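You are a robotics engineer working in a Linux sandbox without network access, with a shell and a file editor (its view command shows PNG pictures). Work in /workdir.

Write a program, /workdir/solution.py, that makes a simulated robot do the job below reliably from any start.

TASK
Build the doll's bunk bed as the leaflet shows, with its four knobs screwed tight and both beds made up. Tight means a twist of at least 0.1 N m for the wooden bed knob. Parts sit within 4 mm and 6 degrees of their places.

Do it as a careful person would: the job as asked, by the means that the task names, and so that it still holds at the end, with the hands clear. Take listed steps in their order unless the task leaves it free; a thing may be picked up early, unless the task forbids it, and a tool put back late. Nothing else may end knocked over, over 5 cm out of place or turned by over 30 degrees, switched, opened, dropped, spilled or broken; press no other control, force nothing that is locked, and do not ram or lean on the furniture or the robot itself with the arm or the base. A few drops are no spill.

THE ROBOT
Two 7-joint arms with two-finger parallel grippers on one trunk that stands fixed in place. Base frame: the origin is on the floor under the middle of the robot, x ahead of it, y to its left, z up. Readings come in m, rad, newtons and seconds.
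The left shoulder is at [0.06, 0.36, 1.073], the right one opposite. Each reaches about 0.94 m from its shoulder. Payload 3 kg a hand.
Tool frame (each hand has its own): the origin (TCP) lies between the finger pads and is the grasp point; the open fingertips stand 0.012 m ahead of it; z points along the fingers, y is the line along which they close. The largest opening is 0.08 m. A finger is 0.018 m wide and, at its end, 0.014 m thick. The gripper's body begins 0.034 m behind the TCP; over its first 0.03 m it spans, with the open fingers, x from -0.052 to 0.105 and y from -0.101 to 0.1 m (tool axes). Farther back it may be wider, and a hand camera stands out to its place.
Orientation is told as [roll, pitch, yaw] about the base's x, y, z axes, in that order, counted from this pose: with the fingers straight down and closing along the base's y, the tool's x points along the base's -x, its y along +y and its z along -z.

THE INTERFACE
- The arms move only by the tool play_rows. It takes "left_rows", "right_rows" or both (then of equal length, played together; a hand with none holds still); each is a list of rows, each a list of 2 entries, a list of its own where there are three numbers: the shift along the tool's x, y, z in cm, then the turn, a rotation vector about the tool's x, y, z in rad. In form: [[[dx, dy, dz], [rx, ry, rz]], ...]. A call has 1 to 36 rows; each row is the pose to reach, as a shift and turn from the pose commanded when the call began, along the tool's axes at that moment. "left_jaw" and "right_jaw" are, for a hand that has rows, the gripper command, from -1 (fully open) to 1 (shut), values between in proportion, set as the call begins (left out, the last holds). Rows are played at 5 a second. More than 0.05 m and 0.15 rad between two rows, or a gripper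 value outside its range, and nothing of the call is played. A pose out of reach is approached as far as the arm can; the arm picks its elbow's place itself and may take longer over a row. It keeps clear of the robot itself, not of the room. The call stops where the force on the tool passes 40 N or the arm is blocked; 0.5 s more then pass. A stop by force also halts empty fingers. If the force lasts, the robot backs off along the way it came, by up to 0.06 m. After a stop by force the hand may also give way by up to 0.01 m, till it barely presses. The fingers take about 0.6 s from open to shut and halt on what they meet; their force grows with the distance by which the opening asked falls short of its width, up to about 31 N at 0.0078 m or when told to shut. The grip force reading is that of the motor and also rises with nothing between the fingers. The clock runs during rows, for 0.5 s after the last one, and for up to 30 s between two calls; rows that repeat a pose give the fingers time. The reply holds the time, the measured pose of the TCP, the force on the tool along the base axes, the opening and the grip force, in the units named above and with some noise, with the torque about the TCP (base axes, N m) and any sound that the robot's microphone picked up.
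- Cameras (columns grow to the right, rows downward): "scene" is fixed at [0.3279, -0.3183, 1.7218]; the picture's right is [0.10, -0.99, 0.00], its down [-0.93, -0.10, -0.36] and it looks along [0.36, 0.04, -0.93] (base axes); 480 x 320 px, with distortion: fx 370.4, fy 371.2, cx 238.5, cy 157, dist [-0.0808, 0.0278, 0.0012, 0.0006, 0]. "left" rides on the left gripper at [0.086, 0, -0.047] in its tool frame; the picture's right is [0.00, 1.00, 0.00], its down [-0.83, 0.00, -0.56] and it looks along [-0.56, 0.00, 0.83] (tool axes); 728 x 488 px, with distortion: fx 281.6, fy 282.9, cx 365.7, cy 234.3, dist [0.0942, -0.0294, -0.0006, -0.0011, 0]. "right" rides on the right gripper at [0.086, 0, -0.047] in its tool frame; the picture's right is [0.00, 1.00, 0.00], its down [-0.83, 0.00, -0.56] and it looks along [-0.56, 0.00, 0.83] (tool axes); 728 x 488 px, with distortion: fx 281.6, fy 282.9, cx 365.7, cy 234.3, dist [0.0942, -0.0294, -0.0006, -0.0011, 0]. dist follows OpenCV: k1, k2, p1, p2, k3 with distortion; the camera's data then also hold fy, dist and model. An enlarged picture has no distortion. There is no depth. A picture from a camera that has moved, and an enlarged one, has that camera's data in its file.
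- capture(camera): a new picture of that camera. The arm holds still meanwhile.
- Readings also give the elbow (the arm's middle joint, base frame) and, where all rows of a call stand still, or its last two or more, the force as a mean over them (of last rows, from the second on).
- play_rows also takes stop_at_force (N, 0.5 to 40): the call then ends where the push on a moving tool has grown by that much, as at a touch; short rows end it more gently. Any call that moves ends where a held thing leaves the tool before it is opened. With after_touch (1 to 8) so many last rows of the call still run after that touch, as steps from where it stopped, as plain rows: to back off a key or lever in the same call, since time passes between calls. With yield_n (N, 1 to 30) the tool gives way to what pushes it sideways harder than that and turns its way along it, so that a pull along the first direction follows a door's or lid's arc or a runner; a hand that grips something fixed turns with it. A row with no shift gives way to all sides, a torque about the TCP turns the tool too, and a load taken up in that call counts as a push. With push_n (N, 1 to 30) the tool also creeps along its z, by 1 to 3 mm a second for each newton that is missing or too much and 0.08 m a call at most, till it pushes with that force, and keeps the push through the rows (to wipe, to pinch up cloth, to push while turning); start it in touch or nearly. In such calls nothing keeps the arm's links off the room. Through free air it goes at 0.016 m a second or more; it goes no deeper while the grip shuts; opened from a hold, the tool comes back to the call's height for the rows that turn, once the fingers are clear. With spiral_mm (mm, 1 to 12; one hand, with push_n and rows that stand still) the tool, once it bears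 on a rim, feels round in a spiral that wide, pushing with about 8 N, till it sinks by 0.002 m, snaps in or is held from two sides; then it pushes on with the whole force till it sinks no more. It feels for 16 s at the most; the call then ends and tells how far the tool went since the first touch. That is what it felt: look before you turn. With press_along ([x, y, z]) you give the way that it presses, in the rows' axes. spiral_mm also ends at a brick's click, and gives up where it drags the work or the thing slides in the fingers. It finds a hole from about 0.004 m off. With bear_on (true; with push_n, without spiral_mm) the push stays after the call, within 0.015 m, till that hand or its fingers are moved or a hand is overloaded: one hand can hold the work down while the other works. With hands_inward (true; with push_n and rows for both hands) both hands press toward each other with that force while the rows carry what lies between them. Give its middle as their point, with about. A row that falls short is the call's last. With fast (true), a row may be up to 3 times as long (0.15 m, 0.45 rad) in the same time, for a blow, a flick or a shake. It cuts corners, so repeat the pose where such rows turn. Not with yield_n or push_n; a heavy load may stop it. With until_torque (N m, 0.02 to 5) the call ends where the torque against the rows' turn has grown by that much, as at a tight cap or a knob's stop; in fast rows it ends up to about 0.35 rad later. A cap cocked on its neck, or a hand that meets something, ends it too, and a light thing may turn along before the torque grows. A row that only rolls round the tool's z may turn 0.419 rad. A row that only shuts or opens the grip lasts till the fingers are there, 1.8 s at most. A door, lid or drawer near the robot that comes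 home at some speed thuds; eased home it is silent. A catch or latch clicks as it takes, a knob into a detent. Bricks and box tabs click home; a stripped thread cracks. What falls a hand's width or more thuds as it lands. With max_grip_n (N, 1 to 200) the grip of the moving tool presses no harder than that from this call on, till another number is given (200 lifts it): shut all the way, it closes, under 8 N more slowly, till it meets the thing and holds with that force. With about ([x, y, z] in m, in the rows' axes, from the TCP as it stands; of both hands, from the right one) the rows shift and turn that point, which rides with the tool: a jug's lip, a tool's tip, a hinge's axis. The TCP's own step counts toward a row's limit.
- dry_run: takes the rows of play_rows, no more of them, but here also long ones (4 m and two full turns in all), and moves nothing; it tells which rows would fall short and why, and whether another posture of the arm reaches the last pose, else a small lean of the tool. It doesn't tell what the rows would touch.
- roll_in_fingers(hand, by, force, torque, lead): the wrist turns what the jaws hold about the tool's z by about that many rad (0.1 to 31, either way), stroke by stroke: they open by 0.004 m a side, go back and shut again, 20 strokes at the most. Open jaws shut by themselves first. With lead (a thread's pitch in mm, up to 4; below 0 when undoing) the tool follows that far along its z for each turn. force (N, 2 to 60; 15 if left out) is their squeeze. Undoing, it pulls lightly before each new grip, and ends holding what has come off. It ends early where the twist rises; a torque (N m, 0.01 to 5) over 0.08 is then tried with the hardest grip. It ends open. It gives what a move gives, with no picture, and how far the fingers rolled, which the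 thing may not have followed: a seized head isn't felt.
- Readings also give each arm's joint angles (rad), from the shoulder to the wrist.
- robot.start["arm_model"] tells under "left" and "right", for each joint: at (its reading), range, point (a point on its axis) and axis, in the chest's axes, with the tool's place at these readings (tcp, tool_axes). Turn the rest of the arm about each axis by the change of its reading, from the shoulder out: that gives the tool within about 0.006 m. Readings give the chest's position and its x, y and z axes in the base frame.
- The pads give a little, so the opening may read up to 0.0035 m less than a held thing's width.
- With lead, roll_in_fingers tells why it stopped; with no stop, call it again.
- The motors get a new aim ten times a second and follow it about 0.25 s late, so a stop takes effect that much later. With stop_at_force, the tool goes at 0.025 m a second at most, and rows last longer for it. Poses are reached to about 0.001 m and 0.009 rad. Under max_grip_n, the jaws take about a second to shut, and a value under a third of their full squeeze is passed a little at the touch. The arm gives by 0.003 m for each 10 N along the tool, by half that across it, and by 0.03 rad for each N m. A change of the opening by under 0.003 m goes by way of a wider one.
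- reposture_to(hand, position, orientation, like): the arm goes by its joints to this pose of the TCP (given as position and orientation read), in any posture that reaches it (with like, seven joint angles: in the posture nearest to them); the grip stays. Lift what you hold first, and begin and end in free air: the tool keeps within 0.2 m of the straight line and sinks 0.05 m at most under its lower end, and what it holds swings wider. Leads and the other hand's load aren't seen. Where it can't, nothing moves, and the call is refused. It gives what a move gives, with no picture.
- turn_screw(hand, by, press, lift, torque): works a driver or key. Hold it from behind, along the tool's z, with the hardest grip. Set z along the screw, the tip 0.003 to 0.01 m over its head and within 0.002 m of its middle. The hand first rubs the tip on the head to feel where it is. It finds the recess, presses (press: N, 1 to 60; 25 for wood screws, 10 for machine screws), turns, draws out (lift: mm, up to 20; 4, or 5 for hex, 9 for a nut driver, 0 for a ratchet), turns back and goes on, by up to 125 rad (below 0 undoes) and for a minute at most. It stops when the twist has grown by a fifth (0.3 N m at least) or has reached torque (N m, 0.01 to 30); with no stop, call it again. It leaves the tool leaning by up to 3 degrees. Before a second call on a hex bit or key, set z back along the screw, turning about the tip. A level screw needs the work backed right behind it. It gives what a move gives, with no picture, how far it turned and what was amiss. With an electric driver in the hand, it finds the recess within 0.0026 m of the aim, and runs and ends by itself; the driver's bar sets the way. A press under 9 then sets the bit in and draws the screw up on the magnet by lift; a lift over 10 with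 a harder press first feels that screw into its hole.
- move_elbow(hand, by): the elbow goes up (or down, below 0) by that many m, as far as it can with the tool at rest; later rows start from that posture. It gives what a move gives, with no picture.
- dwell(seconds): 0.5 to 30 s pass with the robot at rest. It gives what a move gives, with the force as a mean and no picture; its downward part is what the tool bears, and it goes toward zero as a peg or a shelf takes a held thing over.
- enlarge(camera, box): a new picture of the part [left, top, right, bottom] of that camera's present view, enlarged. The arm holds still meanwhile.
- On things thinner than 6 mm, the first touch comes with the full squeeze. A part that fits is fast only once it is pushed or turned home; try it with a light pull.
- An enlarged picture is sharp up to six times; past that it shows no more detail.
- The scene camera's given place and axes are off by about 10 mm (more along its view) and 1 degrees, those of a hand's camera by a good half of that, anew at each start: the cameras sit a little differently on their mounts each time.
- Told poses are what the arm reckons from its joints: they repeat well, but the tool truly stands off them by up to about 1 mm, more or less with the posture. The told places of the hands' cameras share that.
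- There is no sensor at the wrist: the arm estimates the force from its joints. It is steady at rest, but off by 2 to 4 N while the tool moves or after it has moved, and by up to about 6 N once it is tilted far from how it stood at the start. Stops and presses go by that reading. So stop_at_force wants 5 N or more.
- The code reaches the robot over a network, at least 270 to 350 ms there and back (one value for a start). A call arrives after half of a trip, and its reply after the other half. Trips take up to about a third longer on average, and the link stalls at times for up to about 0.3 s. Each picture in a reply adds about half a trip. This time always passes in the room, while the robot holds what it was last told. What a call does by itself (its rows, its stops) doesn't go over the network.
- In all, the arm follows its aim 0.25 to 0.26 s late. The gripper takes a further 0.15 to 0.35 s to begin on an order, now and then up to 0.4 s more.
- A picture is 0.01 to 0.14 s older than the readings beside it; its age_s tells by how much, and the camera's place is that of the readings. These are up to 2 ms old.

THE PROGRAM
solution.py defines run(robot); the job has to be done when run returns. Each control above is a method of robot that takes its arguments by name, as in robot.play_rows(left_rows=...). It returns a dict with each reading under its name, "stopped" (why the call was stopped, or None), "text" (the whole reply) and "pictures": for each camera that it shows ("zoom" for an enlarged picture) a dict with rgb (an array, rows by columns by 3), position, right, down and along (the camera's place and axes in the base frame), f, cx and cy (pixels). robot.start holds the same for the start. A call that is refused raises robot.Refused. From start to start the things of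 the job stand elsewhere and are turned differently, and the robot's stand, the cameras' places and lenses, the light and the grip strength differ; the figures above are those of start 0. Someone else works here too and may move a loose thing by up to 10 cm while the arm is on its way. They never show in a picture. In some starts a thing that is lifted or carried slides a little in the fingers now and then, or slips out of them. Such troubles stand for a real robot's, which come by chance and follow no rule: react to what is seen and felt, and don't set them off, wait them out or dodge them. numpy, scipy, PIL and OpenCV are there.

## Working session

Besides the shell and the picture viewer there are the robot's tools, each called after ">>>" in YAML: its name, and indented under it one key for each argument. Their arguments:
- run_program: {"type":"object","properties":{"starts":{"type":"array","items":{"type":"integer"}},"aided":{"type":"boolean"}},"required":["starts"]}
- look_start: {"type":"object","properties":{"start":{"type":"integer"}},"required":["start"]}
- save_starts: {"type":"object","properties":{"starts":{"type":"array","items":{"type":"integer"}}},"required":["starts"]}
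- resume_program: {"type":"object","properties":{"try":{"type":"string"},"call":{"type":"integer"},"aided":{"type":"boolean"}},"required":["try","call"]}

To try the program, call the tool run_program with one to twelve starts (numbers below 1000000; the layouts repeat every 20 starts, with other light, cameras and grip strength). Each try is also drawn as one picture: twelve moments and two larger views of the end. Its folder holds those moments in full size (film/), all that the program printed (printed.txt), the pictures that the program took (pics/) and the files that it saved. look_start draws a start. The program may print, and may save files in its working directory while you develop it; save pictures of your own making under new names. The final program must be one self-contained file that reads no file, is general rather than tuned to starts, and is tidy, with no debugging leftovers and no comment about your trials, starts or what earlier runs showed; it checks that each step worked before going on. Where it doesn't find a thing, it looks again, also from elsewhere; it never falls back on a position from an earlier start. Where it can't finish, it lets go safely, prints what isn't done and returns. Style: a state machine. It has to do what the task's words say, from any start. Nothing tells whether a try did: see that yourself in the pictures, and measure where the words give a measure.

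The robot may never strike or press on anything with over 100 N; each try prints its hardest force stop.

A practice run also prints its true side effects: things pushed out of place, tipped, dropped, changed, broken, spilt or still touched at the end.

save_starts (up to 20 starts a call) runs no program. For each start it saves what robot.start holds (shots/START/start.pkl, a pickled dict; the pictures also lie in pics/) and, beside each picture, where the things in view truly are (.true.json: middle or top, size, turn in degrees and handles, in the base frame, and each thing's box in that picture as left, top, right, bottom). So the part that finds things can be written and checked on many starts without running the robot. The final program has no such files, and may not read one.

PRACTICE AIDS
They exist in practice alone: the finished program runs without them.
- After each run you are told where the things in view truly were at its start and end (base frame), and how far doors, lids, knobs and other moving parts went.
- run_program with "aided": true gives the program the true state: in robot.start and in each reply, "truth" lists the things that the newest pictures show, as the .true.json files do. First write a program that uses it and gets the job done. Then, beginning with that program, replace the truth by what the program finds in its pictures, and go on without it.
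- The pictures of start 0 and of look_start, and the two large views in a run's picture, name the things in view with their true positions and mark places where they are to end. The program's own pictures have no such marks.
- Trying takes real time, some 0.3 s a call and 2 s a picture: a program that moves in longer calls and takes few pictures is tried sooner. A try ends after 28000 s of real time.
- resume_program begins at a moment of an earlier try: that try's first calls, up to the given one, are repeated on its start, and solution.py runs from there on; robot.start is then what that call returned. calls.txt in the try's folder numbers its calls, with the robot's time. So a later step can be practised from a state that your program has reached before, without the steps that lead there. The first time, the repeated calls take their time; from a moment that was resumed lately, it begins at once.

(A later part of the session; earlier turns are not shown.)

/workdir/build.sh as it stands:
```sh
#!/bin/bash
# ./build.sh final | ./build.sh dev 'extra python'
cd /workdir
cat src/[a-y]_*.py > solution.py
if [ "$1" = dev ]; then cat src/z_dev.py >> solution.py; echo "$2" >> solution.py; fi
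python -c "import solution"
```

```bash
cd /workdir; sed -n 1,330p src/d_job.py
```

```text
# ---------------------------------------------------------------- the job

STROKE = 2 * WRIST_RANGE
STROKE_SINK = THREAD_PITCH * STROKE / 360
FREE_STROKES = 5
KNOB_OPENING = 32
KNOB_SEAT = 16
KNOB_SQUEEZE = 28
TIGHT = 0.13
MOST_TRIES = 9
# how a part may sit in the fingers: as taken, slid down, or slid and turned; each as first guesses and a freedom
SLIDES = [([(0, 0, 0)], (1, 0.6, 1, 0.3, 1, 0.5)),
          ([(0, z, 0) for z in (-4, 3, 7, 12)], (1, 0.6, 4, 0.3, 1, 0.5)),
          ([(x, z, a) for x in (-5, 0, 5) for z in (0, 7) for a in (-8, 8)], (4, 0.6, 4, 0.3, 6, 0.5))]


class Job:
    """The state machine: each state is a method that does one thing and returns the next state."""

    def __init__(self, robot):
        readings = dict(robot.start)
        self.left, self.right = Arm(robot, "left", readings), Arm(robot, "right", readings)
        self.first_pictures = list(robot.start["pictures"].values())
        self.board = None
        self.holders, self.loose, self.built = [], [], []
        self.steps = list(LEAFLET)
        self.placed, self.slack_knobs = [], []      # both as (part, step)
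        self.part = None        # the part of the present step
        self.move = None        # the plan for it
        self.grip = None        # its pose in the tool frame while it is held
        self.tries = 0

    def run(self):
        state = self.find_board
        while state:
            try:
                state = state()
            except Trouble as trouble:
                print(f"{state.__name__}: {trouble}")
                self.tries += 1
                state = None if state == self.give_up else self.recover if self.tries < MOST_TRIES else self.give_up

    # -- what is known

    @property
    def standing(self):
        """Everything on the board."""
        return self.holders + self.built + self.loose

    @property
    def scene(self):
        return [self.board, *self.standing]

    @property
    def step(self):
        return self.steps[0]

    def base(self, kind):
        return next(thing for thing in [self.board, *self.built] if thing.kind is kind)

    @property
    def goal(self):
        return self.base(self.step.base).pose @ self.step.place

    def candidates(self):
        """The loose parts that would do for the next step, the nearest to the bed first."""
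        kind = next(step.kind for step in self.steps if step.base is not BOARD)
        return sorted((part for part in self.loose if part.kind is kind),
                      key=lambda part: difference(part.pose, self.built[0].pose)[0])

    # -- moving about

    def travel(self, arm, goal, gap=15, opening=None):
        """Goes up, across and down to the goal, or to as near above it as leaves a gap to everything."""
        points = hand_points(max(arm.opening, opening or 0))
        if self.grip is not None and arm is self.right:
            points = np.vstack([points, place(self.grip, self.part.model.points)])
        relief, start = Relief(self.board, self.standing), arm.pose
        end = raised(goal, max(0, gap - arm.clearance(relief, goal, points, wide=True)))
        height = max(pose[2, 3] + 15 - arm.clearance(relief, pose, points, wide=True)
                     for pose in [start, *arm.path(start, end, 15)])
        arm.move(*(raised(pose, max(0, height - pose[2, 3])) for pose in (start, end)), end, opening=opening)

    def rise(self, arm, gap=25):
        self.travel(arm, arm.pose, gap)

    def park(self, arm):
        home = tool_pose(arm.shoulder + (290, 90 * arm.outward, 30), 0)
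        if difference(arm.pose, home)[0] > 10:
            arm.move(raised(arm.pose, max(0, home[2, 3] - 40 - arm.pose[2, 3])), home)

    def look_from(self, target, distance, yaw, slope):
        """A picture of a point of the board, with the heading counted from the board's length."""
        pose = self.board.pose
        self.travel(self.right, looking_at(place(pose, target), distance, heading(pose[:3, 0]) + yaw, slope))
        return self.look()

    def look(self):
        view = self.right.look()
        if self.grip is not None:
            view.screens.append(Thing(self.part.model, self.right.pose @ self.grip))
        return view

    def overview(self):
        places = sorted((-230, 0, 190), key=lambda x: np.linalg.norm(place(self.board.pose, (x, 0, 0))
                                                                     - self.right.pose[:3, 3]))
        return [self.look_from((x, 40, 0), 390, 90, 72) for x in sorted(places, reverse=bool(places[0] > 0))]

    def bed_views(self):
        corners = np.vstack([thing.corners for thing in self.built])
        middle = place(inverse(self.board.pose), (corners.min(0) + corners.max(0)) / 2)
        return [self.right.zoom(self.look_from(middle, 300, yaw, 56), corners) for yaw in (45, 130)]

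    def views_around(self, point):
        """Pictures of a point from as far to either side as the arm can go, and from between."""
        length = heading(self.board.pose[:3, 0])
        poses = [looking_at(point, 240, length + yaw, 64) for yaw in range(-30, 211, 15)]
        poses = [pose for pose in poses if self.right.reaches(pose) and self.right.reaches(raised(pose, 60))]
        views = []
        for pose in poses[::max(1, (len(poses) - 1) // 2)][:3]:
            self.travel(self.right, pose)
            views.append(self.look())
        return views

    # -- keeping track of things

    def follow_bed(self, views, frame, about):
        """Fits one frame of the bed, the posts and the knobs, most exactly near a point; the rest moves with them."""
        self.move_bed(shift(z=self.board.pose[2, 3] - self.built[0].pose[2, 3]))
        rigid = [frame] + [thing for thing in self.built if thing.kind in (POST, KNOB)]
        before = [thing.pose for thing in rigid]
        support, change = 0, np.eye(4)
        for reach in (3, 9):
            if support < 0.75:
                better = fit(views, self.scene, rigid, (reach + 1, reach + 1, 0.4, 0, 0, 2), reach, shift(*about))
                if better > support + 0.05:
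                    support, change = better, frame.pose @ inverse(before[0])
                for thing, pose in zip(rigid, before):
                    thing.pose = pose
        if support > 0.55:
            self.move_bed(change)
        return support

    def move_bed(self, change):
        for thing in self.built:
            thing.pose = change @ thing.pose

    def find_bed(self, views):
        frame = self.built[0]
        rest = [thing for thing in self.scene if thing not in self.built]
        model = merged(self.built, frame.pose)
        plan = Plan(views, self.board.pose, BOARD_HALF - 40)
        facing = heading((inverse(self.board.pose) @ frame.pose)[:3, 0])
        _, support, pose = best_match(views, rest, model, plan, headings=(facing - 90, facing + 90))
        if support < 0.5:
            raise Trouble("the bed is not to be seen")
        self.move_bed(pose @ inverse(frame.pose))

    def check_bed(self, views):
        if self.follow_bed(views, self.built[0], self.built[0].pose[:3, 3]) < 0.75:
            self.find_bed(views)

    def follow_part(self, views, part):
        """Fits a loose part about where it was, whichever way round it is."""
        with_holder = [part, part.holder] if part.holder else [part]
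        support = fit(views, self.scene, with_holder, (5, 5, 0, 0, 0, 5), reach=4)
        if part.kind.lookalike is not None:
            others = [thing for thing in self.scene if thing is not part]
            rivals = [Thing(part.model, pose) for pose in (part.pose, part.pose @ part.kind.lookalike)]
            same, turned_round = (fit(views, others, [rival], (1, 1, 0, 0, 0, 1), reach=1.5) for rival in rivals)
            if turned_round > same + 0.015:
                part.pose = rivals[1].pose
                support = fit(views, self.scene, with_holder, (3, 3, 0, 0, 0, 3))
        return support

    def sightings(self, views, kind, plan):
        """The best matches for a part of this kind, as (quality, pose, holder): in a holder, then lying about."""
        holders = [holder for holder in self.holders if holder.model is kind.holder]
        for holder in holders:
            if not any(part.holder is holder for part in self.loose):
                part = Thing(kind.model, raised(holder.pose, kind.in_holder))
                yield 2 * fit(views, self.scene, [part], (1, 1, 1, 2, 2, 2)) - 1.1, part.pose, holder
        if kind.holder and len(holders) < sum(step.kind is kind for step in LEAFLET):
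            pair = merged([Thing(kind.holder, np.eye(4)), Thing(kind.model, shift(z=kind.in_holder))], np.eye(4))
            quality, _, pose = best_match(views, self.scene, pair, plan, headings=(0, 360 / len(kind.model.twins)))
            yield quality + 0.15, raised(pose, kind.in_holder), Thing(kind.holder, pose)
        for rest in kind.rests:
            headings = (0, 360 / len(kind.model.twins) if rest[2, 2] == 1 else 360)
            quality, _, pose = best_match(views, self.scene, kind.model, plan, rest, headings)
            yield quality, pose, None

    def find_part(self, views, kind, plan):
        """Adds the best match for a part of this kind to the loose parts; returns whether there was one."""
        part, best = Thing(kind.model, np.eye(4), kind), 0
        for quality, pose, holder in self.sightings(views, kind, plan):
            if quality > best:
                best, part.pose, part.holder = quality, pose, holder
            if best > (0.55 if part.holder else 0.7):
                break
        if best < 0.45:
            return False
        self.loose.append(part)
        if part.holder and part.holder not in self.holders:
            self.holders.append(part.holder)
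        self.follow_part(views, part)
        return True

    def missing(self, kind):
        wanted = sum(step.kind is kind and step.base is not BOARD for step in self.steps)
        return wanted - sum(part.kind is kind for part in self.loose)

    def take_stock(self, views):
        """Checks the bed and each loose part in views of the whole board, and seeks those that are not in place."""
        self.check_bed(views)
        for part in list(self.loose):
            if self.follow_part(views, part) < (0.55 if part.holder else 0.8):
                self.loose.remove(part)
        for kind in (UPPER_FRAME, MATTRESS, BLUE_PILLOW, PURPLE_PILLOW, GUARD_RAIL, POST, LADDER, KNOB):
            while self.missing(kind) > 0:
                if not self.find_part(views, kind, Plan(views, self.board.pose, BOARD_HALF, self.standing)):
                    break

    def follow_held(self, views):
        """Fits the held part in the fingers; it counts as slid only where that fits clearly better."""
        tool = self.right.pose
        plumb = tool @ turn(y=np.degrees(np.arctan2(-tool[2, 0], -tool[2, 2])))
        for view in views:
            view.screens.pop()
        support, pose = -1, None
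        for guesses, freedom in SLIDES if self.part.model.radius > 30 else SLIDES[:2]:
            if support > 0.93:
                break
            matches = []
            for x, z, angle in guesses:
                part = Thing(self.part.model, plumb @ shift(x, 0, z) @ turn(y=angle) @ inverse(plumb) @ tool @ self.grip)
                matches.append((fit(views, self.scene, [part], freedom, 3, plumb), part.pose))
            better, other = max(matches, key=lambda match: match[0])
            if better > support + 0.2 * (1 - support) + 0.04:
                support, pose = better, other
        for view in views:
            view.screens.append(Thing(self.part.model, pose))
        self.part.pose, self.grip = pose, inverse(tool) @ pose
        return support

    def still_held(self):
        if not self.right.holds(self.move.width):
            raise Trouble(f"the {self.part.kind.name} slipped out of the fingers")

    # -- states: getting to know the board

    def find_board(self):
        self.park(self.left)
        views = [View(picture) for picture in self.first_pictures]
        for yaw in (None, -30, 30, 0):
            if yaw is not None:
                self.right.move(tool_pose(self.right.shoulder + (380, 100, 60), yaw, 10))
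                views += [self.right.look(), View(self.right.call("capture", camera="scene")["pictures"]["scene"])]
            score, pose = search_board(views)
            if score > 0.6:
                self.board = Thing(BOARD.model, pose, BOARD)
                return self.calibrate_camera
        raise Trouble("the green board is not to be seen")

    def calibrate_camera(self):
        """Finds how the camera sits on the hand, from the lower frame as seen from several sides."""
        views = self.overview()
        for reach in (30, 10):
            fit(views, [], [self.board], (50, 50, 50, 0, 0, 10), reach)
        plan = Plan(views, self.board.pose, BOARD_HALF - 40)
        _, support, pose = best_match(views, [self.board], LOWER_FRAME.model, plan, headings=(-90, 90),
                                      freedom=(20, 20, 5, 0, 0, 10))
        if support < 0.4:
            raise Trouble("the lower frame is not to be seen")
        frame = Thing(LOWER_FRAME.model, pose, LOWER_FRAME)
        middle = place(inverse(self.board.pose) @ pose, (0, 0, 30))
        close = [self.right.zoom(self.look_from(middle, 245, yaw, slope), frame.corners)
                 for yaw, slope in ((150, 60), (90, 75), (10, 56))]
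        sightings = []
        for view in views + close:
            _, support, seen = best_match([view], [self.board], frame.model, Plan([view], pose, (16, 16)),
                                          headings=(-4, 4), freedom=(20, 20, 20, 2, 2, 5))
            if support > 0.65:
                sightings.append((view, seen))
        if len(sightings) < 5:
            raise Trouble("the lower frame does not show clearly")
        correction, frame.pose, error = calibrate(sightings, pose)
        if error > 0.6:
            raise Trouble("the views of the lower frame do not agree")
        self.right.correction = correction
        for view in views:
            view.pose = view.told @ correction
        self.board.pose[2, 3] = frame.pose[2, 3]
        fit(views, [], [self.board], ON_A_LEVEL, 6)
        self.built = [frame]
        self.take_stock(views)
        return self.choose

    def survey(self):
        """Looks over the whole board and round the last part in hand; if the next part does not show, elsewhere."""
        views = self.overview()
        if self.part:
            views += self.views_around(place(self.part.pose, self.part.model.middle))
        self.take_stock(views)
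        for target, yaw in (((-150, 60, 0), 20), ((0, 90, 0), 120), ((150, 60, 0), 160)):
            if self.steps and not self.candidates():
                views.append(self.look_from(target, 330, yaw, 80))
                self.take_stock(views)
        if self.steps and not self.candidates():
            raise Trouble(f"no {self.step.kind.name} is to be seen")
        return self.choose

    # -- states: putting a part in its place

    def route(self, part, without=None):
        relief = Relief(self.board, [thing for thing in self.standing if thing not in (part, without)])
        return plan_route(self.right, relief, part.kind, part.pose, self.goal, upright=part.kind is KNOB)

    def choose(self):
        self.steps = [step for step in self.steps if step.base is not BOARD]
        if self.slack_knobs and self.step.kind is not KNOB:
            return self.tighten_knobs
        if not self.steps:
            return self.inspect
        if not self.candidates():
            return self.survey
        for part in self.candidates():
            route = self.route(part)
            if route:
```

```bash
cd /workdir; sed -n 330,620p src/d_job.py; cat src/z_dev.py
```

```text
            if route:
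                return self.begin(part, *route)
        return self.clear_way

    def clear_way(self):
        """Sets aside a loose part that leaves the fingers no room at the one that is needed."""
        for part, other in itertools.product(self.candidates(), self.loose):
            near = difference(part.pose, other.pose)[0] < part.model.radius + other.model.radius + 40
            if other is not part and near and not other.holder and self.route(part, without=other):
                relief = Relief(self.board, [thing for thing in self.standing if thing is not other])
                for aside in Relief(self.board, self.standing).set_downs(other.kind):
                    route = plan_set_down(self.right, relief, other.kind, other.pose, aside)
                    if route:
                        return self.begin(other, *route)
        raise Trouble(f"there is no way to take the {self.step.kind.name}")

    def begin(self, part, move, end):
        self.part, self.move = part, move
        if not np.allclose(end, self.goal):
            self.steps.insert(0, Step(part.kind, BOARD, inverse(self.board.pose) @ end))
        return self.approach

    def approach(self):
        """Goes over the part and looks whether it is still there."""
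        part, expected = self.part, self.part.pose
        self.travel(self.right, part.pose @ self.move.hold @ BACK_OFF, 28, self.move.opening)
        if self.follow_part([self.look()], part) < (0.55 if part.holder or self.tries else 0.8):
            raise Trouble(f"the {part.kind.name} is not where it was")
        distance, angle = difference(expected, part.pose)
        return self.grasp if distance < 6 and angle < 6 else self.choose

    def grasp(self):
        arm, part = self.right, self.part
        pick = part.pose @ self.move.hold
        behind = pick @ BACK_OFF
        arm.move(raised(behind, max(0, arm.pose[2, 3] - behind[2, 3] - 10)))
        if arm.feel_to(behind, pick) and difference(arm.pose, pick)[0] > 3:
            raise Trouble(f"the fingers met something over the {part.kind.name}")
        arm.set_fingers(0, max_grip_n=part.kind.squeeze)
        if abs(arm.opening - self.move.width + 0.7) > 2.5:
            self.let_go(self.move.opening)
            raise Trouble(f"the fingers missed the {part.kind.name}")
        grip = inverse(arm.pose) @ part.pose
        self.grip = shift(y=-place(grip, self.move.point)[1]) @ grip
        self.loose.remove(part)
        part.holder = None
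        arm.move(raised(arm.pose, 30), stride=10)
        return self.carry

    def let_go(self, opening):
        arm = self.right
        arm.set_fingers(opening)
        self.grip = None
        if lean(arm.pose) > 10:
            arm.move(arm.pose @ BACK_OFF, stride=4)

    def put_pose(self, height=0.0):
        """The tool's pose that has the held part at its goal, or some height above it."""
        return raised(self.goal @ self.move.twin @ inverse(self.grip), height)

    def carry(self):
        self.still_held()
        aside = self.step.stand_off * (-1 if self.move.point[1] > 0 else 1) * self.goal[:3, 1]
        self.travel(self.right, shift(*aside) @ self.put_pose(self.step.depth + 6), gap=8)
        return self.align

    def align(self):
        """Brings the part just over its place, by looking at both in the same picture."""
        arm, step = self.right, self.step
        for first in (True, False, False, False):
            self.still_held()
            views = [self.look()]
            self.follow_held(views)
            if step.base is not BOARD and (first or not step.stand_off):
                if self.follow_bed(views, self.base(step.base), self.goal[:3, 3]) < (0.55 if self.tries else 0.65):
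                    raise Trouble("the bed is not where it was")
            over = self.put_pose(step.depth + 6)
            distance, angle = difference(arm.pose, over)
            if distance < 5 and angle < 3:
                return self.seat
            height = max(arm.pose[2, 3] - over[2, 3], 0)
            arm.move(raised(over, height), stride=15)
            if height > 2 and arm.feel_to(over):
                raise Trouble(f"the {self.part.kind.name} met something over its place")
        raise Trouble(f"the {self.part.kind.name} does not come to rest over its place")

    def seat(self):
        arm, step = self.right, self.step
        firm = step.pegged or step.kind is KNOB
        leaving = hand_points(self.move.width + step.kind.slack[1])
        room = arm.clearance(Relief(self.board, self.standing), self.put_pose(), leaving)
        short = 0 if firm else max(0, FINGER_GAP + 1 - room)
        arm.follow(arm.path(arm.pose, self.put_pose(step.depth + 3), 2.0)
                   + arm.path(self.put_pose(step.depth + 3), self.put_pose(-3 if firm else short), 4.0), stop_at_force=6)
        for feeling_round in ({}, {"spiral_mm": 2.5}):
            if step.pegged and arm.pose[2, 3] > self.put_pose(2.5)[2, 3]:
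                arm.press(9, rows=10, **feeling_round)
        self.still_held()
        if arm.pose[2, 3] > self.put_pose(max(short + 2.5, 3, step.depth / 2))[2, 3]:
            raise Trouble(f"the {step.kind.name} does not go in")
        return self.run_down if step.kind is KNOB and step.base is not BOARD else self.release

    def run_down(self):
        """Screws the knob most of the way down, which takes too little twist to move the bed."""
        arm = self.right
        arm.roll(arm.attitude(arm.pose)[2] + WRIST_RANGE, STROKE_SINK + 0.5)
        for _ in range(FREE_STROKES - 1):
            arm.roll(-STROKE, wait=3, lift=self.goal[2, 3] + 12 - arm.pose[2, 3], opening=KNOB_OPENING)
            if arm.roll(STROKE, STROKE_SINK, wait=3, opening=0):
                break
        return self.release

    def release(self):
        part = self.part
        part.pose = self.goal @ self.move.twin
        (self.loose if self.step.base is BOARD else self.built).append(part)
        self.let_go(self.move.width + part.kind.slack[1])
        self.rise(self.right)
        if self.step.base is not BOARD:
            return self.check
        self.loose.remove(part)
        self.tries += 1
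        return self.survey if self.tries < MOST_TRIES else self.give_up

    def sits_right(self, views, part, step):
        """Fits a part that was put in its place; a pegged one that is near enough counts as being there exactly."""
        pegged = step.pegged or part.kind is KNOB
        goal = raised(self.base(step.base).pose @ step.place, -FREE_STROKES * STROKE_SINK * (part.kind is KNOB))
        part.pose = expected = min((goal @ twin for twin in part.model.twins),
                                   key=lambda pose: difference(pose, part.pose)[1])
        support = fit(views, self.scene, [part], (1, 1, 2, 1, 1, 3) if pegged else (5, 5, 1, 1, 1, 5))
        distance, angle = difference(expected, part.pose)
        if support < 0.55 or distance > (4.5 if part.kind is KNOB else 3) or angle > 4:
            return False
        if pegged:
            part.pose = expected
        return True

    def take_back(self, part):
        self.built.remove(part)
        self.loose.append(part)
        self.part = part
        raise Trouble(f"the {part.kind.name} does not sit right")

    def check(self):
        """Looks whether the part sits as it should, and if it seems not to, again from farther off."""
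        part, step = self.part, self.step
        views = [self.look()]
        if self.follow_bed(views, self.base(step.base), part.pose[:3, 3]) < 0.55 or not self.sits_right(views, part, step):
            views = self.bed_views()
            self.check_bed(views)
            if not self.sits_right(views, part, step):
                self.take_back(part)
        if part.kind is KNOB:
            self.slack_knobs.append((part, step))
        self.placed.append((part, self.steps.pop(0)))
        self.tries = 0
        return self.choose

    def inspect(self):
        """Looks at the finished bed from two sides; what is out of place on the top bunk is done again."""
        views = self.bed_views()
        self.check_bed(views)
        for part, step in self.placed[::-1]:
            if step.base is UPPER_FRAME and part.kind is not KNOB and not self.sits_right(views, part, step):
                self.placed.remove((part, step))
                self.steps.append(step)
                self.take_back(part)
        return self.finish

    # -- states: tightening

    def hold_bed(self, arm, end):
        """Presses on the rail at the head end (-1) or the foot end (1), leaning away from the other hand."""
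        frame = self.base(UPPER_FRAME)
        touch = frame.pose @ tool_pose((81.6 * end, 0, 29), 90 + 90 * end, -20)
        self.travel(arm, touch, 10, opening=0)
        if arm is self.right:
            before = frame.pose
            if self.follow_bed([self.look()], frame, frame.pose[:3, 3]) < 0.6:
                raise Trouble("the bed is not where it was")
            touch = frame.pose @ inverse(before) @ touch
        if not arm.feel_to(raised(touch, -6), force=6) or difference(arm.pose, touch)[0] > 5:
            raise Trouble(f"the {arm.side} hand does not feel the bed")
        arm.press(10, rows=6, bear_on=True)

    def take_knob(self, arm, point, wrist):
        """Lets go of a knob, turns the wrist back and grips it anew."""
        arm.roll(arm.attitude(arm.pose)[2] - wrist, wait=3, lift=2, opening=KNOB_OPENING)
        arm.move(arm.upright(point, wrist))
        arm.set_fingers(0, max_grip_n=KNOB_SQUEEZE)
        if abs(arm.opening - 21.3) > 2.5:
            raise Trouble("the fingers missed a knob")

    def is_tight(self, arm, point):
        self.take_knob(arm, point, 0)
        reply = arm.call("roll_in_fingers", hand=arm.side, by=1.0, force=KNOB_SQUEEZE, torque=TIGHT)
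        return "rose to the torque" in (reply["stopped"] or "")

    def tighten(self, arm, knob, step):
        """Screws a knob tight.

        On its way down it drags its post round as far as the socket lets it. So it is backed off once, which drags
        the post the other way; the post is set square, and pressed down while the knob is tightened for good.
        """
        frame = self.base(UPPER_FRAME)
        over_seat = *step.place[:2, 3], KNOB_SEAT + 17.5
        self.travel(arm, arm.upright(place(frame.pose, over_seat), WRIST_RANGE), 10, KNOB_OPENING + 6)
        if arm is self.right:
            self.follow_bed([self.look()], frame, place(frame.pose, over_seat))
        point = place(frame.pose, over_seat)
        grip = arm.upright(point, WRIST_RANGE)
        arm.move(raised(grip, arm.pose[2, 3] - grip[2, 3] - 4))
        if arm.feel_to(grip) and difference(arm.pose, grip)[0] > 3:
            raise Trouble("the fingers met something over a knob")
        for stroke in range(10):
            self.take_knob(arm, point, WRIST_RANGE)
            resists = arm.roll(STROKE, STROKE_SINK, stride=14, until_torque=1.5 * TIGHT)
            if (resists or stroke >= 2) and self.is_tight(arm, point):
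                self.take_knob(arm, point, 30)
                arm.roll(-60, stride=10)
                arm.roll(6, stride=2.1)
                arm.play([(0, 0, 3, 0, 0, 0)])
                arm.roll(90, stride=8)
                if self.is_tight(arm, point):
                    knob.pose = frame.pose @ shift(*step.place[:2, 3], KNOB_SEAT)
                    return
        raise Trouble("a knob does not get tight")

    def tighten_knobs(self):
        """One hand keeps the bed from turning while the other tightens the two knobs at the far end."""
        for worker, helper, end in ((self.right, self.left, 1), (self.left, self.right, -1)):
            knobs = [(knob, step) for knob, step in self.slack_knobs if step.place[0, 3] * end > 0]
            if not knobs:
                continue
            self.travel(self.right, self.right.upright(place(self.base(UPPER_FRAME).pose, (130, 0, 70)), 90))
            try:
                self.hold_bed(helper, -end)
                for knob, step in knobs:
                    self.tighten(worker, knob, step)
                    self.slack_knobs.remove((knob, step))
            finally:
                worker.set_fingers(KNOB_OPENING)
                self.rise(worker)
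                self.rise(helper)
        self.park(self.left)
        self.tries = 0
        return self.choose

    # -- states: trouble, and the end

    def recover(self):
        arm = self.right
        if not self.built:
            return self.find_board
        if self.grip is not None and arm.holds(self.move.width):
            self.rise(arm)
            self.check_bed(self.overview())
            return self.carry
        if self.grip is not None:
            below = Relief(self.board, self.standing).gap(arm.pose @ self.grip, self.part.model.points)
            self.part.pose, self.grip = raised(arm.pose @ self.grip, -max(below, 0)), None
        arm.set_fingers(min(arm.opening + 8, 80))
        self.rise(arm)
        self.park(self.left)
        return self.survey

    def give_up(self):
        print("Not done:", ", ".join([step.kind.name for step in self.steps if step.base is not BOARD]
                                     + ["tightening a knob"] * len(self.slack_knobs)))
        arm = self.right
        if self.grip is not None and arm.holds(self.move.width):
            spot = next(Relief(self.board, self.standing).free_places(1))
            corners = place(arm.pose @ self.grip, self.part.model.corners)
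            down = shift(*(spot[:3, 3] - (*corners.mean(0)[:2], corners[:, 2].min()))) @ arm.pose
            self.travel(arm, down)
            arm.feel_to(down)
            arm.set_fingers(80)
        for arm in (self.left, self.right):
            self.park(arm)

    def finish(self):
        self.park(self.right)
        print("The bunk bed is built.")


def run(robot):
    Job(robot).run()


# ======================================================== development only
import pickle, time, os, sys, traceback
np.set_printoptions(precision=1, suppress=True, linewidth=220)
KINDS={k.name:k for k in (BOARD,LOWER_FRAME,UPPER_FRAME,MATTRESS,BLUE_PILLOW,PURPLE_PILLOW,POST,KNOB,LADDER,GUARD_RAIL)}
BP=shift(647,-222.5,729)@turn(z=-45)
def rel(p,base=None):
    q=inverse(BP if base is None else base)@p; return np.r_[q[:3,3],rotation_vector(q)]
LOG=open('log.txt','w'); TRUTH=open('truth.pkl','wb'); DEV={'n':0,'job':None,'pic':0,'fit':0,'truth':None}
def log(*a): print(*a,file=LOG,flush=True)
def pack(t): 
    if t is None: return None
    name=t.kind.name if t.kind else next(('H',k.name) for k in KINDS.values() if k.holder is t.model)
    return (name,t.pose)
def pstep(s): return LEAFLET.index(s) if s in LEAFLET else (s.kind.name,s.place)
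def ustep(s): return LEAFLET[s] if isinstance(s,int) else Step(KINDS[s[0]],BOARD,s[1])
def dump(job,state):
    things=[job.board]+job.standing+([job.part] if job.part and job.part not in job.standing else [])
    ix=lambda t: None if t is None else things.index(t)
    d=dict(state=state,things=[pack(t) for t in things],holder=[ix(t.holder) if t else None for t in things],holders=[ix(t) for t in job.holders],loose=[ix(t) for t in job.loose],built=[ix(t) for t in job.built],
       part=ix(job.part),steps=[pstep(s) for s in job.steps],slack=[(ix(k),pstep(s)) for k,s in job.slack_knobs],placed=[(ix(k),pstep(s)) for k,s in job.placed],grip=job.grip,move=None if job.move is None else dict(job.move.__dict__),
       corr=job.right.correction,gains=job.right.gains,readings={k:v for k,v in job.right.readings.items() if k not in('pictures','truth')},tries=job.tries,n=DEV['n'],extra={k:v for k,v in job.__dict__.items() if isinstance(v,(int,float,bool,str))})
    return d
def restore(job,d):
    T=[Thing(KINDS[n[1]].holder,p) if isinstance(n,tuple) else Thing(KINDS[n].model,p,KINDS[n]) for n,p in d['things']]
    for t,h in zip(T,d['holder']): t.holder=None if h is None else T[h]
    job.board=T[0]; job.holders,job.loose,job.built=([T[i] for i in d[k]] for k in('holders','loose','built'))
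    job.part=None if d['part'] is None else T[d['part']]; job.steps=[ustep(s) for s in d['steps']]; job.slack_knobs=[(T[k],ustep(s)) for k,s in d['slack']]
    job.placed=[(T[k],ustep(s)) for k,s in d.get('placed',[])]
    job.grip=d['grip']; job.move=None if d['move'] is None else Move(**d['move']); job.right.correction=d['corr']; job.right.gains=d['gains']; job.__dict__.update(d['extra']); DEV['n']=d['n']
_call=Arm.call
def call(self,control,**a):
    DEV['n']+=1
    try: r=_call(self,control,**a)
    except Trouble as e: log('   REFUSED',e); raise
    tr=''
    if 'truth' in r:
        T=DEV['truth']=r['truth']; T=T['things'] if isinstance(T,dict) else T; job=DEV['job']
        pickle.dump((DEV['n'],r.get('t'),T),TRUTH); TRUTH.flush()
        if job.grip is not None and self is job.right and control=='capture':
            c=place(self.pose@job.grip,job.part.model.middle); sz=np.ptp(job.part.model.corners,axis=0).max()
            C=[x for x in T if 'centre' in x and abs(1000*max(x['size'])-sz)<4]
            if C:
                x=min(C,key=lambda x:np.linalg.norm(1000*np.array(x['centre'])-c))
                log('      TRUE held',x['name'],'off in tool',(1000*np.array(x['centre'])-c)@self.pose[:3,:3],'tilt',x.get('tilt'),'yaw',x.get('yaw'))
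        if job.slack_knobs and job.steps[0].kind is not KNOB:
            def near(name):
                C=[x for x in T if name in x['name'] and 'centre' in x]
                return min(C,key=lambda x:np.linalg.norm(1000*np.array(x['centre'][:2])-self.pose[:2,3]))['yaw'] if C else np.nan
            tr='post/knob %.0f/%.0f fr %.0f'%(near('post')-near('upper'),(near('knob')-near('upper')+180)%360-180,near('upper'))
    if control not in('capture','enlarge'):
        ex=[l[:150] for l in r['text'].split('\n') if not l.startswith(('stops so far','left_','right_','chest','t:','right joints','left joints','stopped')) and l.strip()]
        rows=a.get(self.side+'_rows',[])
        log(f"   #{DEV['n']} t={r.get('t')} {self.side[0]} {control if control!='play_rows' else len(rows)}",{k:(round(v,2) if isinstance(v,float) else v) for k,v in a.items() if not k.endswith('rows') and k!='press_along'},rel(self.pose)[:3],'wr',round(self.attitude(self.pose)[2]),'q7',r[self.side+'_joint angles'][6],'w',round(self.opening,1),'g',r[self.side+'_finger_force'],'F',r[self.side+'_ft_force'],'Tz',r[self.side+'_torque'][2],tr,(r['stopped'] or '')[:130],ex or '')
    return r
Arm.call=call
_view=Arm.view
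def view(self,picture):
    v=_view(self,picture); v.n=DEV['n']; v.raw=picture; v.tool=self.pose; v.opening=self.opening
    pickle.dump(dict(pic={**picture,'rgb':cv2.imencode('.png',picture['rgb'])[1]},tool=self.pose,opening=self.opening,truth=DEV['truth']),open(f'v{v.n:03d}.pkl','wb'))
    return v
Arm.view=view
def mark(v,scene,things):
    im=getattr(v,'drawn',None)
    if im is None: im=v.drawn=np.ascontiguousarray(v.rgb.clip(0,255).astype(np.uint8))
    o=outline(v,scene+[x for x in things if x not in scene],things)
    if len(o[0]):
        off,tr,den=match_edges(v,*o,0.4)
        for p,d,w,x in zip(v.project(o[0])[0],off,tr,den):
            cv2.circle(im,tuple(np.round(p*16).astype(int)),12,(0,255,0) if w>0.2 and abs(d)<1.5 else (255,0,0) if x else (255,255,0),-1,cv2.LINE_AA,4)
    cv2.imwrite(f'v{v.n:03d}.jpg',im[::-1,::-1,::-1])
_fit=fit
def fit(views,scene,things,*a,**k):
    p0=things[0].pose; s=_fit(views,scene,things,*a,**k)
    if things[0].kind:
        who=sys._getframe(1).f_code.co_name; t=things[0]; job=DEV['job']
        log(f'      fit {who} {t.kind.name} v{[v.n for v in views]} sup {s:.2f}',rel(t.pose),'moved',rel(t.pose,p0))
        if len(views)<3:
            for v in views: mark(v,scene,things)
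    return s
_fh=Job.follow_held
def follow_held(self,views):
    g=self.grip; s=_fh(self,views); c=self.part.model.middle
    log(f'      held {self.part.kind.name} v{[v.n for v in views]} sup {s:.2f}',rel(self.part.pose),'slid',place(self.grip,c)-place(g,c),rotation_vector(self.grip@inverse(g)))
    v=views[0]; scr=v.screens.pop(); mark(v,self.scene,[self.part]); v.screens.append(scr); return s
Job.follow_held=follow_held
_bm=best_match
def best_match(views,scene,model,plan,*a,**k):
    r=_bm(views,scene,model,plan,*a,**k)
    log('      match',next((x.name for x in KINDS.values() if x.model is model),'composite'),round(r[0],2),round(r[1],2),rel(r[2])); return r
_cal=calibrate
def calibrate(*a):
    r=_cal(*a); log('      calibrate',rel(r[0],np.eye(4)),rel(r[1]),round(r[2],2)); return r
RESUME=None; STOP=None
def run(robot):
    start=robot.start
    class R:
        Refused=robot.Refused
        def __getattr__(s,k): return getattr(robot,k)
    r=R(); d=None
    if RESUME and start.get('t',1)>0:
        d=pickle.load(open(RESUME,'rb')); r.start={**d['readings'],**{k:v for k,v in start.items() if k!='pictures'},'pictures':{}}
    job=DEV['job']=Job(r)
    if d: restore(job,d)
    for name in 'find_board calibrate_camera survey choose approach grasp carry align seat run_down release check tighten_knobs recover give_up finish inspect clear_way'.split():
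        if not hasattr(job,name): continue
        def wrap(f,name):
            def g():
                log(f"== {name} after call {DEV['n']} step {job.steps[0].kind.name if job.steps else None}/{len(job.steps)} cpu {time.process_time():.0f}")
                if job.built: pickle.dump(dump(job,name),open(f"s{DEV['n']:03d}_{name}.pkl",'wb'))
                if STOP and STOP(job,name): return None
                try: return f()
                except Trouble as e: log('TROUBLE',e); raise
            g.__name__=name; return g
        setattr(job,name,wrap(getattr(job,name),name))
    if d: job.find_board_,job.find_board=job.find_board,getattr(job,d['state'])
    try: job.run()
    except Exception: log(traceback.format_exc()); raise
    print('t',job.right.readings['t'],'calls',DEV['n'],'cpu',round(time.process_time()))
```

```bash
cd /workdir; cat dev/p1.py dev/t.py dev/ed.py; cat dev/p2.py; ./build.sh dev ''; time python dev/p1.py
```

```text
exec(open('/workdir/dev/p2.py').read())
job=fresh(0)
while job.steps:
    t=time.time(); plan(job)
    print(job.step.kind.name,*desc(job,job.part.pose@job.move.hold),'->',*desc(job,job.goal@job.move.twin@job.move.hold),job.move.opening,round(time.time()-t,1))
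    job.part.pose=job.goal@job.move.twin
    if job.step.base is not BOARD: job.loose.remove(job.part); job.built.append(job.part)
    job.steps.pop(0)
job=loadjob('020_start41','147'); print(go(job), desc(job,job.part.pose),job.move.point,job.move.opening)
import sys,pickle,glob,importlib,os,time
import numpy as np, cv2
os.chdir('/tmp')
for f in sorted(glob.glob('/workdir/src/[a-z]_*.py')): exec(compile(open(f).read(),f,'exec'))
os.chdir('/workdir')
fit=_fit
np.set_printoptions(precision=2,suppress=True,linewidth=200)
ST0=pickle.load(open('/workdir/shots/0/start.pkl','rb'))
def loadjob(run,pat):
    f=sorted(glob.glob(f'/workdir/runs/{run}/s{pat}*.pkl'))[0]; d=pickle.load(open(f,'rb'))
    class R: start={**d['readings'],'pictures':{}}; Refused=Exception
    job=Job(R); restore(job,d); DEV['job']=job; return job
def loadview(run,n,job):
    d=pickle.load(open(f'/workdir/runs/{run}/v{n:03d}.pkl','rb')); p=dict(d['pic']); p['rgb']=cv2.imdecode(p['rgb'],1)
    v=View(p,job.right.correction,job.right.gains,[Thing(Model(finger_shapes(d['opening'])),d['tool'])]); v.n=n; v.tool=d['tool']; v.truth=d['truth']; v.opening=d['opening']
    if job.grip is not None: v.screens.append(Thing(job.part.model,d['tool']@job.grip))
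    return v
def draw(v,scene,things,reach=0.4):
    im=np.ascontiguousarray(v.rgb.clip(0,255).astype(np.uint8))
    scene=scene+[t for t in things if t not in scene]
    o=outline(v,scene,things)
    if len(o[0]):
        off,tr,den=match_edges(v,*o,reach); px=v.project(o[0])[0]
        for p,n,d,t,x in zip(px,o[1],off,tr,den):
            c=(0,255,0) if t>0.2 and abs(d)<1.5 else (255,0,0) if x else (255,255,0)
            cv2.circle(im,tuple(np.round(p*16).astype(int)),12,c,-1,cv2.LINE_AA,4)
    return im[::-1,::-1,::-1]
def sheet(ims,cols=2,name='m1',size=(728,488)):
    ims=[cv2.resize(np.ascontiguousarray(i),size) for i in ims]
    while len(ims)%cols: ims.append(ims[0]*0)
    cv2.imwrite(f'/workdir/pics/{name}.png',np.vstack([np.hstack(ims[i:i+cols]) for i in range(0,len(ims),cols)]))
A,B,C,D,Z='/workdir/src/a_models.py','/workdir/src/b_vision.py','/workdir/src/c_arms.py','/workdir/src/d_job.py','/workdir/src/z_dev.py'
def sub(f,a,b):
    s=open(f).read(); assert s.count(a)==1,(f,a,s.count(a)); open(f,'w').write(s.replace(a,b))
def span(f,a,b,new):
    s=open(f).read(); assert s.count(a)==1,(a,s.count(a)); i=s.index(a); j=len(s) if b is None else s.index(b,i); open(f,'w').write(s[:i]+new+s[j:])
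exec(open('/workdir/dev/t.py').read())
class R: start=ST0
def T(k,u,v,z=0): return Thing(k.model,BP@shift(u,v,z),k)
def fresh(n):
    job=Job(R); job.board=Thing(BOARD.model,BP,BOARD)
    job.built=[T(LOWER_FRAME,0,30)]
    job.loose=[T(UPPER_FRAME,260,95),T(MATTRESS,225,-15),T(MATTRESS,225,-110),T(BLUE_PILLOW,352,-15),T(PURPLE_PILLOW,352,-110),T(GUARD_RAIL,-175,-80,2),T(LADDER,-310,-85)]+[T(POST,u,115,2) for u in(-160,-220,-280,-340)]+[T(KNOB,u,45) for u in(-160,-220,-280,-340)]
    for t in job.loose:
        if t.kind.holder: t.holder=Thing(t.kind.holder,raised(t.pose,-t.kind.in_holder)); job.holders.append(t.holder)
    for _ in range(n):
        p=next(t for t in job.loose if t.kind is job.step.kind); p.pose=job.goal; job.loose.remove(p); job.built.append(p); job.steps.pop(0)
    return job
def desc(job,p):
    l,y,w=job.right.attitude(p); return rel(p)[:3].round(1),'yaw',round(y+45),'lean',round(lean(p)),'wr',round(w)
def plan(job):
    s=job.choose()
    if s==job.clear_way: s=s()
def settle(job):
    p=job.goal@job.move.twin
    if job.step.base is BOARD:
        k=job.part.kind; c=place(p,k.model.middle)
        for rest in k.rests:
            for tw in k.model.twins:
                up=(rest@tw)[2,:3]
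                if 0.85<up@p[2,:3]<0.999:
                    ax=np.cross(p[:3,:3]@up,Z); q=turn(*(unit(ax)*np.degrees(np.arcsin(np.linalg.norm(ax)))))@shift(*-p[:3,3])@p
                    if k is not KNOB or abs(up[1])<0.01: return shift(*c[:2],729)@k.model.resting(q)
    return p
def go(job):
    out=[]; t=time.time()
    for _ in range(4):
        try: plan(job)
        except Trouble as e: out.append('FAIL'); break
        out.append('%s%d>%d'%(('a' if job.part.kind is job.steps[1].kind else job.part.kind.name) if job.step.base is BOARD else '',lean(job.part.pose@job.move.hold),lean(job.goal@job.move.twin@job.move.hold)))
        job.part.pose=settle(job)
        if job.step.base is not BOARD: break
    return ' '.join(out)+' (%.0fs)'%(time.time()-t)
def trial(n,pose):
    job=fresh(n); k=job.step.kind
    p=next(t for t in job.loose if t.kind is k); job.loose=[t for t in job.loose if t.kind is not k]+[p]; p.pose=pose; p.holder=None
    return go(job)
mattress [225. -15.  20.] yaw 180 lean 0 wr 93 -> [ 0. 30. 41.] yaw 180 lean 0 wr 75 78 0.5
blue pillow [352.  -15.   16.1] yaw 180 lean 24 wr 98 -> [-58.   30.   59.1] yaw 180 lean 24 wr 71 64 0.2
post [-160.  115.   87.] yaw 90 lean 0 wr -31 -> [ 89.  68. 110.] yaw 90 lean 0 wr -10 34 0.3
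post [-220.  115.   87.] yaw 90 lean 0 wr -36 -> [-89.  68. 110.] yaw 90 lean 0 wr -23 34 0.3
post [-280.  115.   87.] yaw 90 lean 0 wr -42 -> [ 89.  -8. 110.] yaw 90 lean 0 wr -6 34 0.3
post [-340.  115.   87.] yaw 90 lean 0 wr -47 -> [-89.  -8. 110.] yaw 90 lean 0 wr -21 34 0.3
upper frame [220.   60.   18.5] yaw 180 lean 0 wr 88 -> [-40.   -5.  133.5] yaw 180 lean 0 wr 74 26 0.6
knob [-160.    45.    20.5] yaw 30 lean 12 wr -89 -> [218.   44.   20.5] yaw 60 lean 12 wr -31 40 2.8
knob [218.   44.   15.5] yaw 150 lean 0 wr 59 -> [-89.   -8.  153.5] yaw 240 lean 0 wr 129 40 0.1
knob [-220.    45.    15.5] yaw 180 lean 0 wr 55 -> [-89.   68.  153.5] yaw 240 lean 0 wr 127 40 0.1
knob [-280.    45.    15.5] yaw 270 lean 0 wr 139 -> [ 89.   -8.  153.5] yaw 240 lean 0 wr 144 40 0.1
knob [-340.    45.    15.5] yaw 270 lean 0 wr 133 -> [ 89.   68.  153.5] yaw 240 lean 0 wr 140 40 0.1
mattress [ 225.  -110.    20.1] yaw 180 lean 0 wr 98 -> [ -0.   30.  140.1] yaw 180 lean 0 wr 75 78 0.4
purple pillow [ 352. -110.   15.] yaw 90 lean 0 wr 14 -> [-58.  30. 157.] yaw 90 lean 0 wr -19 48 0.2
ladder [-325.   -94.   144.5] yaw 90 lean 0 wr -46 -> [ 38.  -19.  144.5] yaw 90 lean 0 wr -9 15 0.2
guard rail [-175.  -80.   39.] yaw 180 lean 0 wr 63 -> [-24.  -5. 158.] yaw 180 lean 0 wr 75 23 0.2
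12>12 (1s) (array([  1.3,  29.4, 114.8]), 'yaw', 180, 'lean', 0, 'wr', 75) [-12.  -35.   18.5] 16
real	0m7.950s
user	0m11.390s
sys	0m0.323s
```

```bash
cd /workdir; ls runs | tail -20; ls runs/020_start47 | grep -v '^v' | tr '\n' ' '; grep -n "== tighten_knobs" runs/020_start47/log.txt; cat dev/tw.py; cat lg.sh
```

```text
019_start30
019_start31
019_start32
019_start33
019_start34
019_start35
019_start38
019_start39
020_start40
020_start41
020_start42
020_start43
020_start44
020_start45
020_start46
020_start47
020_start48
020_start49
020_start50
020_start51
calls.txt film film.png log.txt pics printed.txt s016_approach.pkl s016_choose.pkl s019_grasp.pkl s023_carry.pkl s024_align.pkl s028_seat.pkl s029_release.pkl s031_check.pkl s032_approach.pkl s032_choose.pkl s034_grasp.pkl s038_carry.pkl s039_align.pkl s040_seat.pkl s041_release.pkl s043_check.pkl s044_approach.pkl s044_choose.pkl s046_grasp.pkl s050_carry.pkl s051_align.pkl s055_seat.pkl s056_release.pkl s058_check.pkl s059_approach.pkl s059_choose.pkl s061_grasp.pkl s065_carry.pkl s066_align.pkl s070_seat.pkl s071_release.pkl s073_check.pkl s074_approach.pkl s074_choose.pkl s076_grasp.pkl s080_carry.pkl s081_align.pkl s085_seat.pkl s086_release.pkl s088_check.pkl s089_approach.pkl s089_choose.pkl s091_grasp.pkl s095_carry.pkl s096_align.pkl s100_seat.pkl s101_release.pkl s103_check.pkl s104_approach.pkl s104_choose.pkl s106_grasp.pkl s110_carry.pkl s111_align.pkl s114_seat.pkl s115_release.pkl s117_check.pkl s118_approach.pkl s118_choose.pkl s120_grasp.pkl s124_carry.pkl s125_align.pkl s126_seat.pkl s127_run_down.pkl s136_release.pkl s138_check.pkl s139_approach.pkl s139_choose.pkl s142_grasp.pkl s146_carry.pkl s147_align.pkl s148_seat.pkl s149_run_down.pkl s158_release.pkl s160_check.pkl s161_approach.pkl s161_choose.pkl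 s164_grasp.pkl s168_carry.pkl s169_align.pkl s170_seat.pkl s171_run_down.pkl s180_release.pkl s182_check.pkl s183_approach.pkl s183_choose.pkl s185_grasp.pkl s189_carry.pkl s190_align.pkl s191_seat.pkl s192_release.pkl s194_approach.pkl s194_check.pkl s194_choose.pkl s196_grasp.pkl s200_carry.pkl s201_align.pkl s202_seat.pkl s203_run_down.pkl s212_release.pkl s214_check.pkl s215_choose.pkl s215_tighten_knobs.pkl s365_approach.pkl s365_choose.pkl s367_grasp.pkl s371_carry.pkl s372_align.pkl s376_seat.pkl s377_release.pkl s379_check.pkl s380_approach.pkl s380_choose.pkl s382_grasp.pkl s386_carry.pkl s387_align.pkl s391_seat.pkl s392_release.pkl s394_check.pkl s395_approach.pkl s395_choose.pkl s397_grasp.pkl s401_carry.pkl s402_align.pkl s405_seat.pkl s406_release.pkl s408_check.pkl s409_approach.pkl s409_choose.pkl s411_grasp.pkl s415_carry.pkl s416_align.pkl s417_recover.pkl s424_carry.pkl s425_align.pkl s429_seat.pkl s430_release.pkl s432_check.pkl s433_choose.pkl s433_finish.pkl solution.py truth.pkl 398:== tighten_knobs after call 215 step mattress/4 cpu 56
import sys,re,numpy as np
sys.path.insert(0,'/workdir/dev'); from end import load
from scipy.spatial.transform import Rotation as R
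def seq(d,lo=0,hi=999):
    L={n:T for n,t,T in load(d)}; on=False; out=[]; line=''
    for l in open(d+'/log.txt'):
        if l.startswith('=='): on='tighten_knobs' in l
        m=re.match(r"\s+#(\d+) t=\S+ (\w) (\S+) (\{.*?\}) \[\s*(\S+)\s+(\S+)\s+(\S+?)\s*\] wr (\S+) .* w (\S+) g (\S+) F \[.*?, .*?, (\S+)\]",l)
        if not(on and m): continue
        n=int(m[1]); 
        if n not in L or float(m[10])<5 and m[3]!='roll_in_fingers' or float(m[9])<10 or 'max_grip' in m[4]: continue
        p=np.array([647,-222.5,0])+R.from_euler('z',-45,degrees=True).apply([float(m[5]),float(m[6]),0])
        def near(name):
            C=[x for x in L[n] if name in x['name'] and 'centre' in x]
            if not C: return None
            x=min(C,key=lambda x:np.linalg.norm(1000*np.array(x['centre'][:2])-p[:2]))
            return x if name=='upper' or np.linalg.norm(1000*np.array(x['centre'][:2])-p[:2])<15 else None
        po,kn,fr=near('post'),near('knob'),near('upper')
        key=(m[2],float(m[6])>30)
        if not out or out[-1][0]!=key: out.append([key,''])
        tag={'roll_in_fingers':'R'+('!' if 'rose' in l else ''),'22':'S'+('!' if 'stopped' in l else ''),'7':'back','3':'sq','1':'press','12':'re'}.get(m[3],m[3])
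        f=lambda x:'?' if x is None or fr is None else f"{(x['yaw']-fr['yaw']+180)%360-180:.0f}"
        out[-1][1]+=f" {tag}:{f(po)}/{f(kn)}"+(f"(F{m[11]})" if tag=='re' else '')
    for k,s in out: print(d[-2:],k[0],s)
for s in sys.argv[2:]: seq(f'/workdir/runs/{sys.argv[1]}_start{s}')
#!/bin/bash
# lg.sh run from to  : compact log between call numbers
awk -v a=$2 -v b=$3 '/after call/{n=$5} /^   #/{n=substr($1,2)+0} n>=a && n<=b' runs/$1/log.txt | sed -e "s/ q7 [-0-9.]*//; s/'//g; s/  */ /g; s/ cpu.*//; s/after call //; s/right_//; s/fit follow_//" | cut -c1-${4:-200}
```

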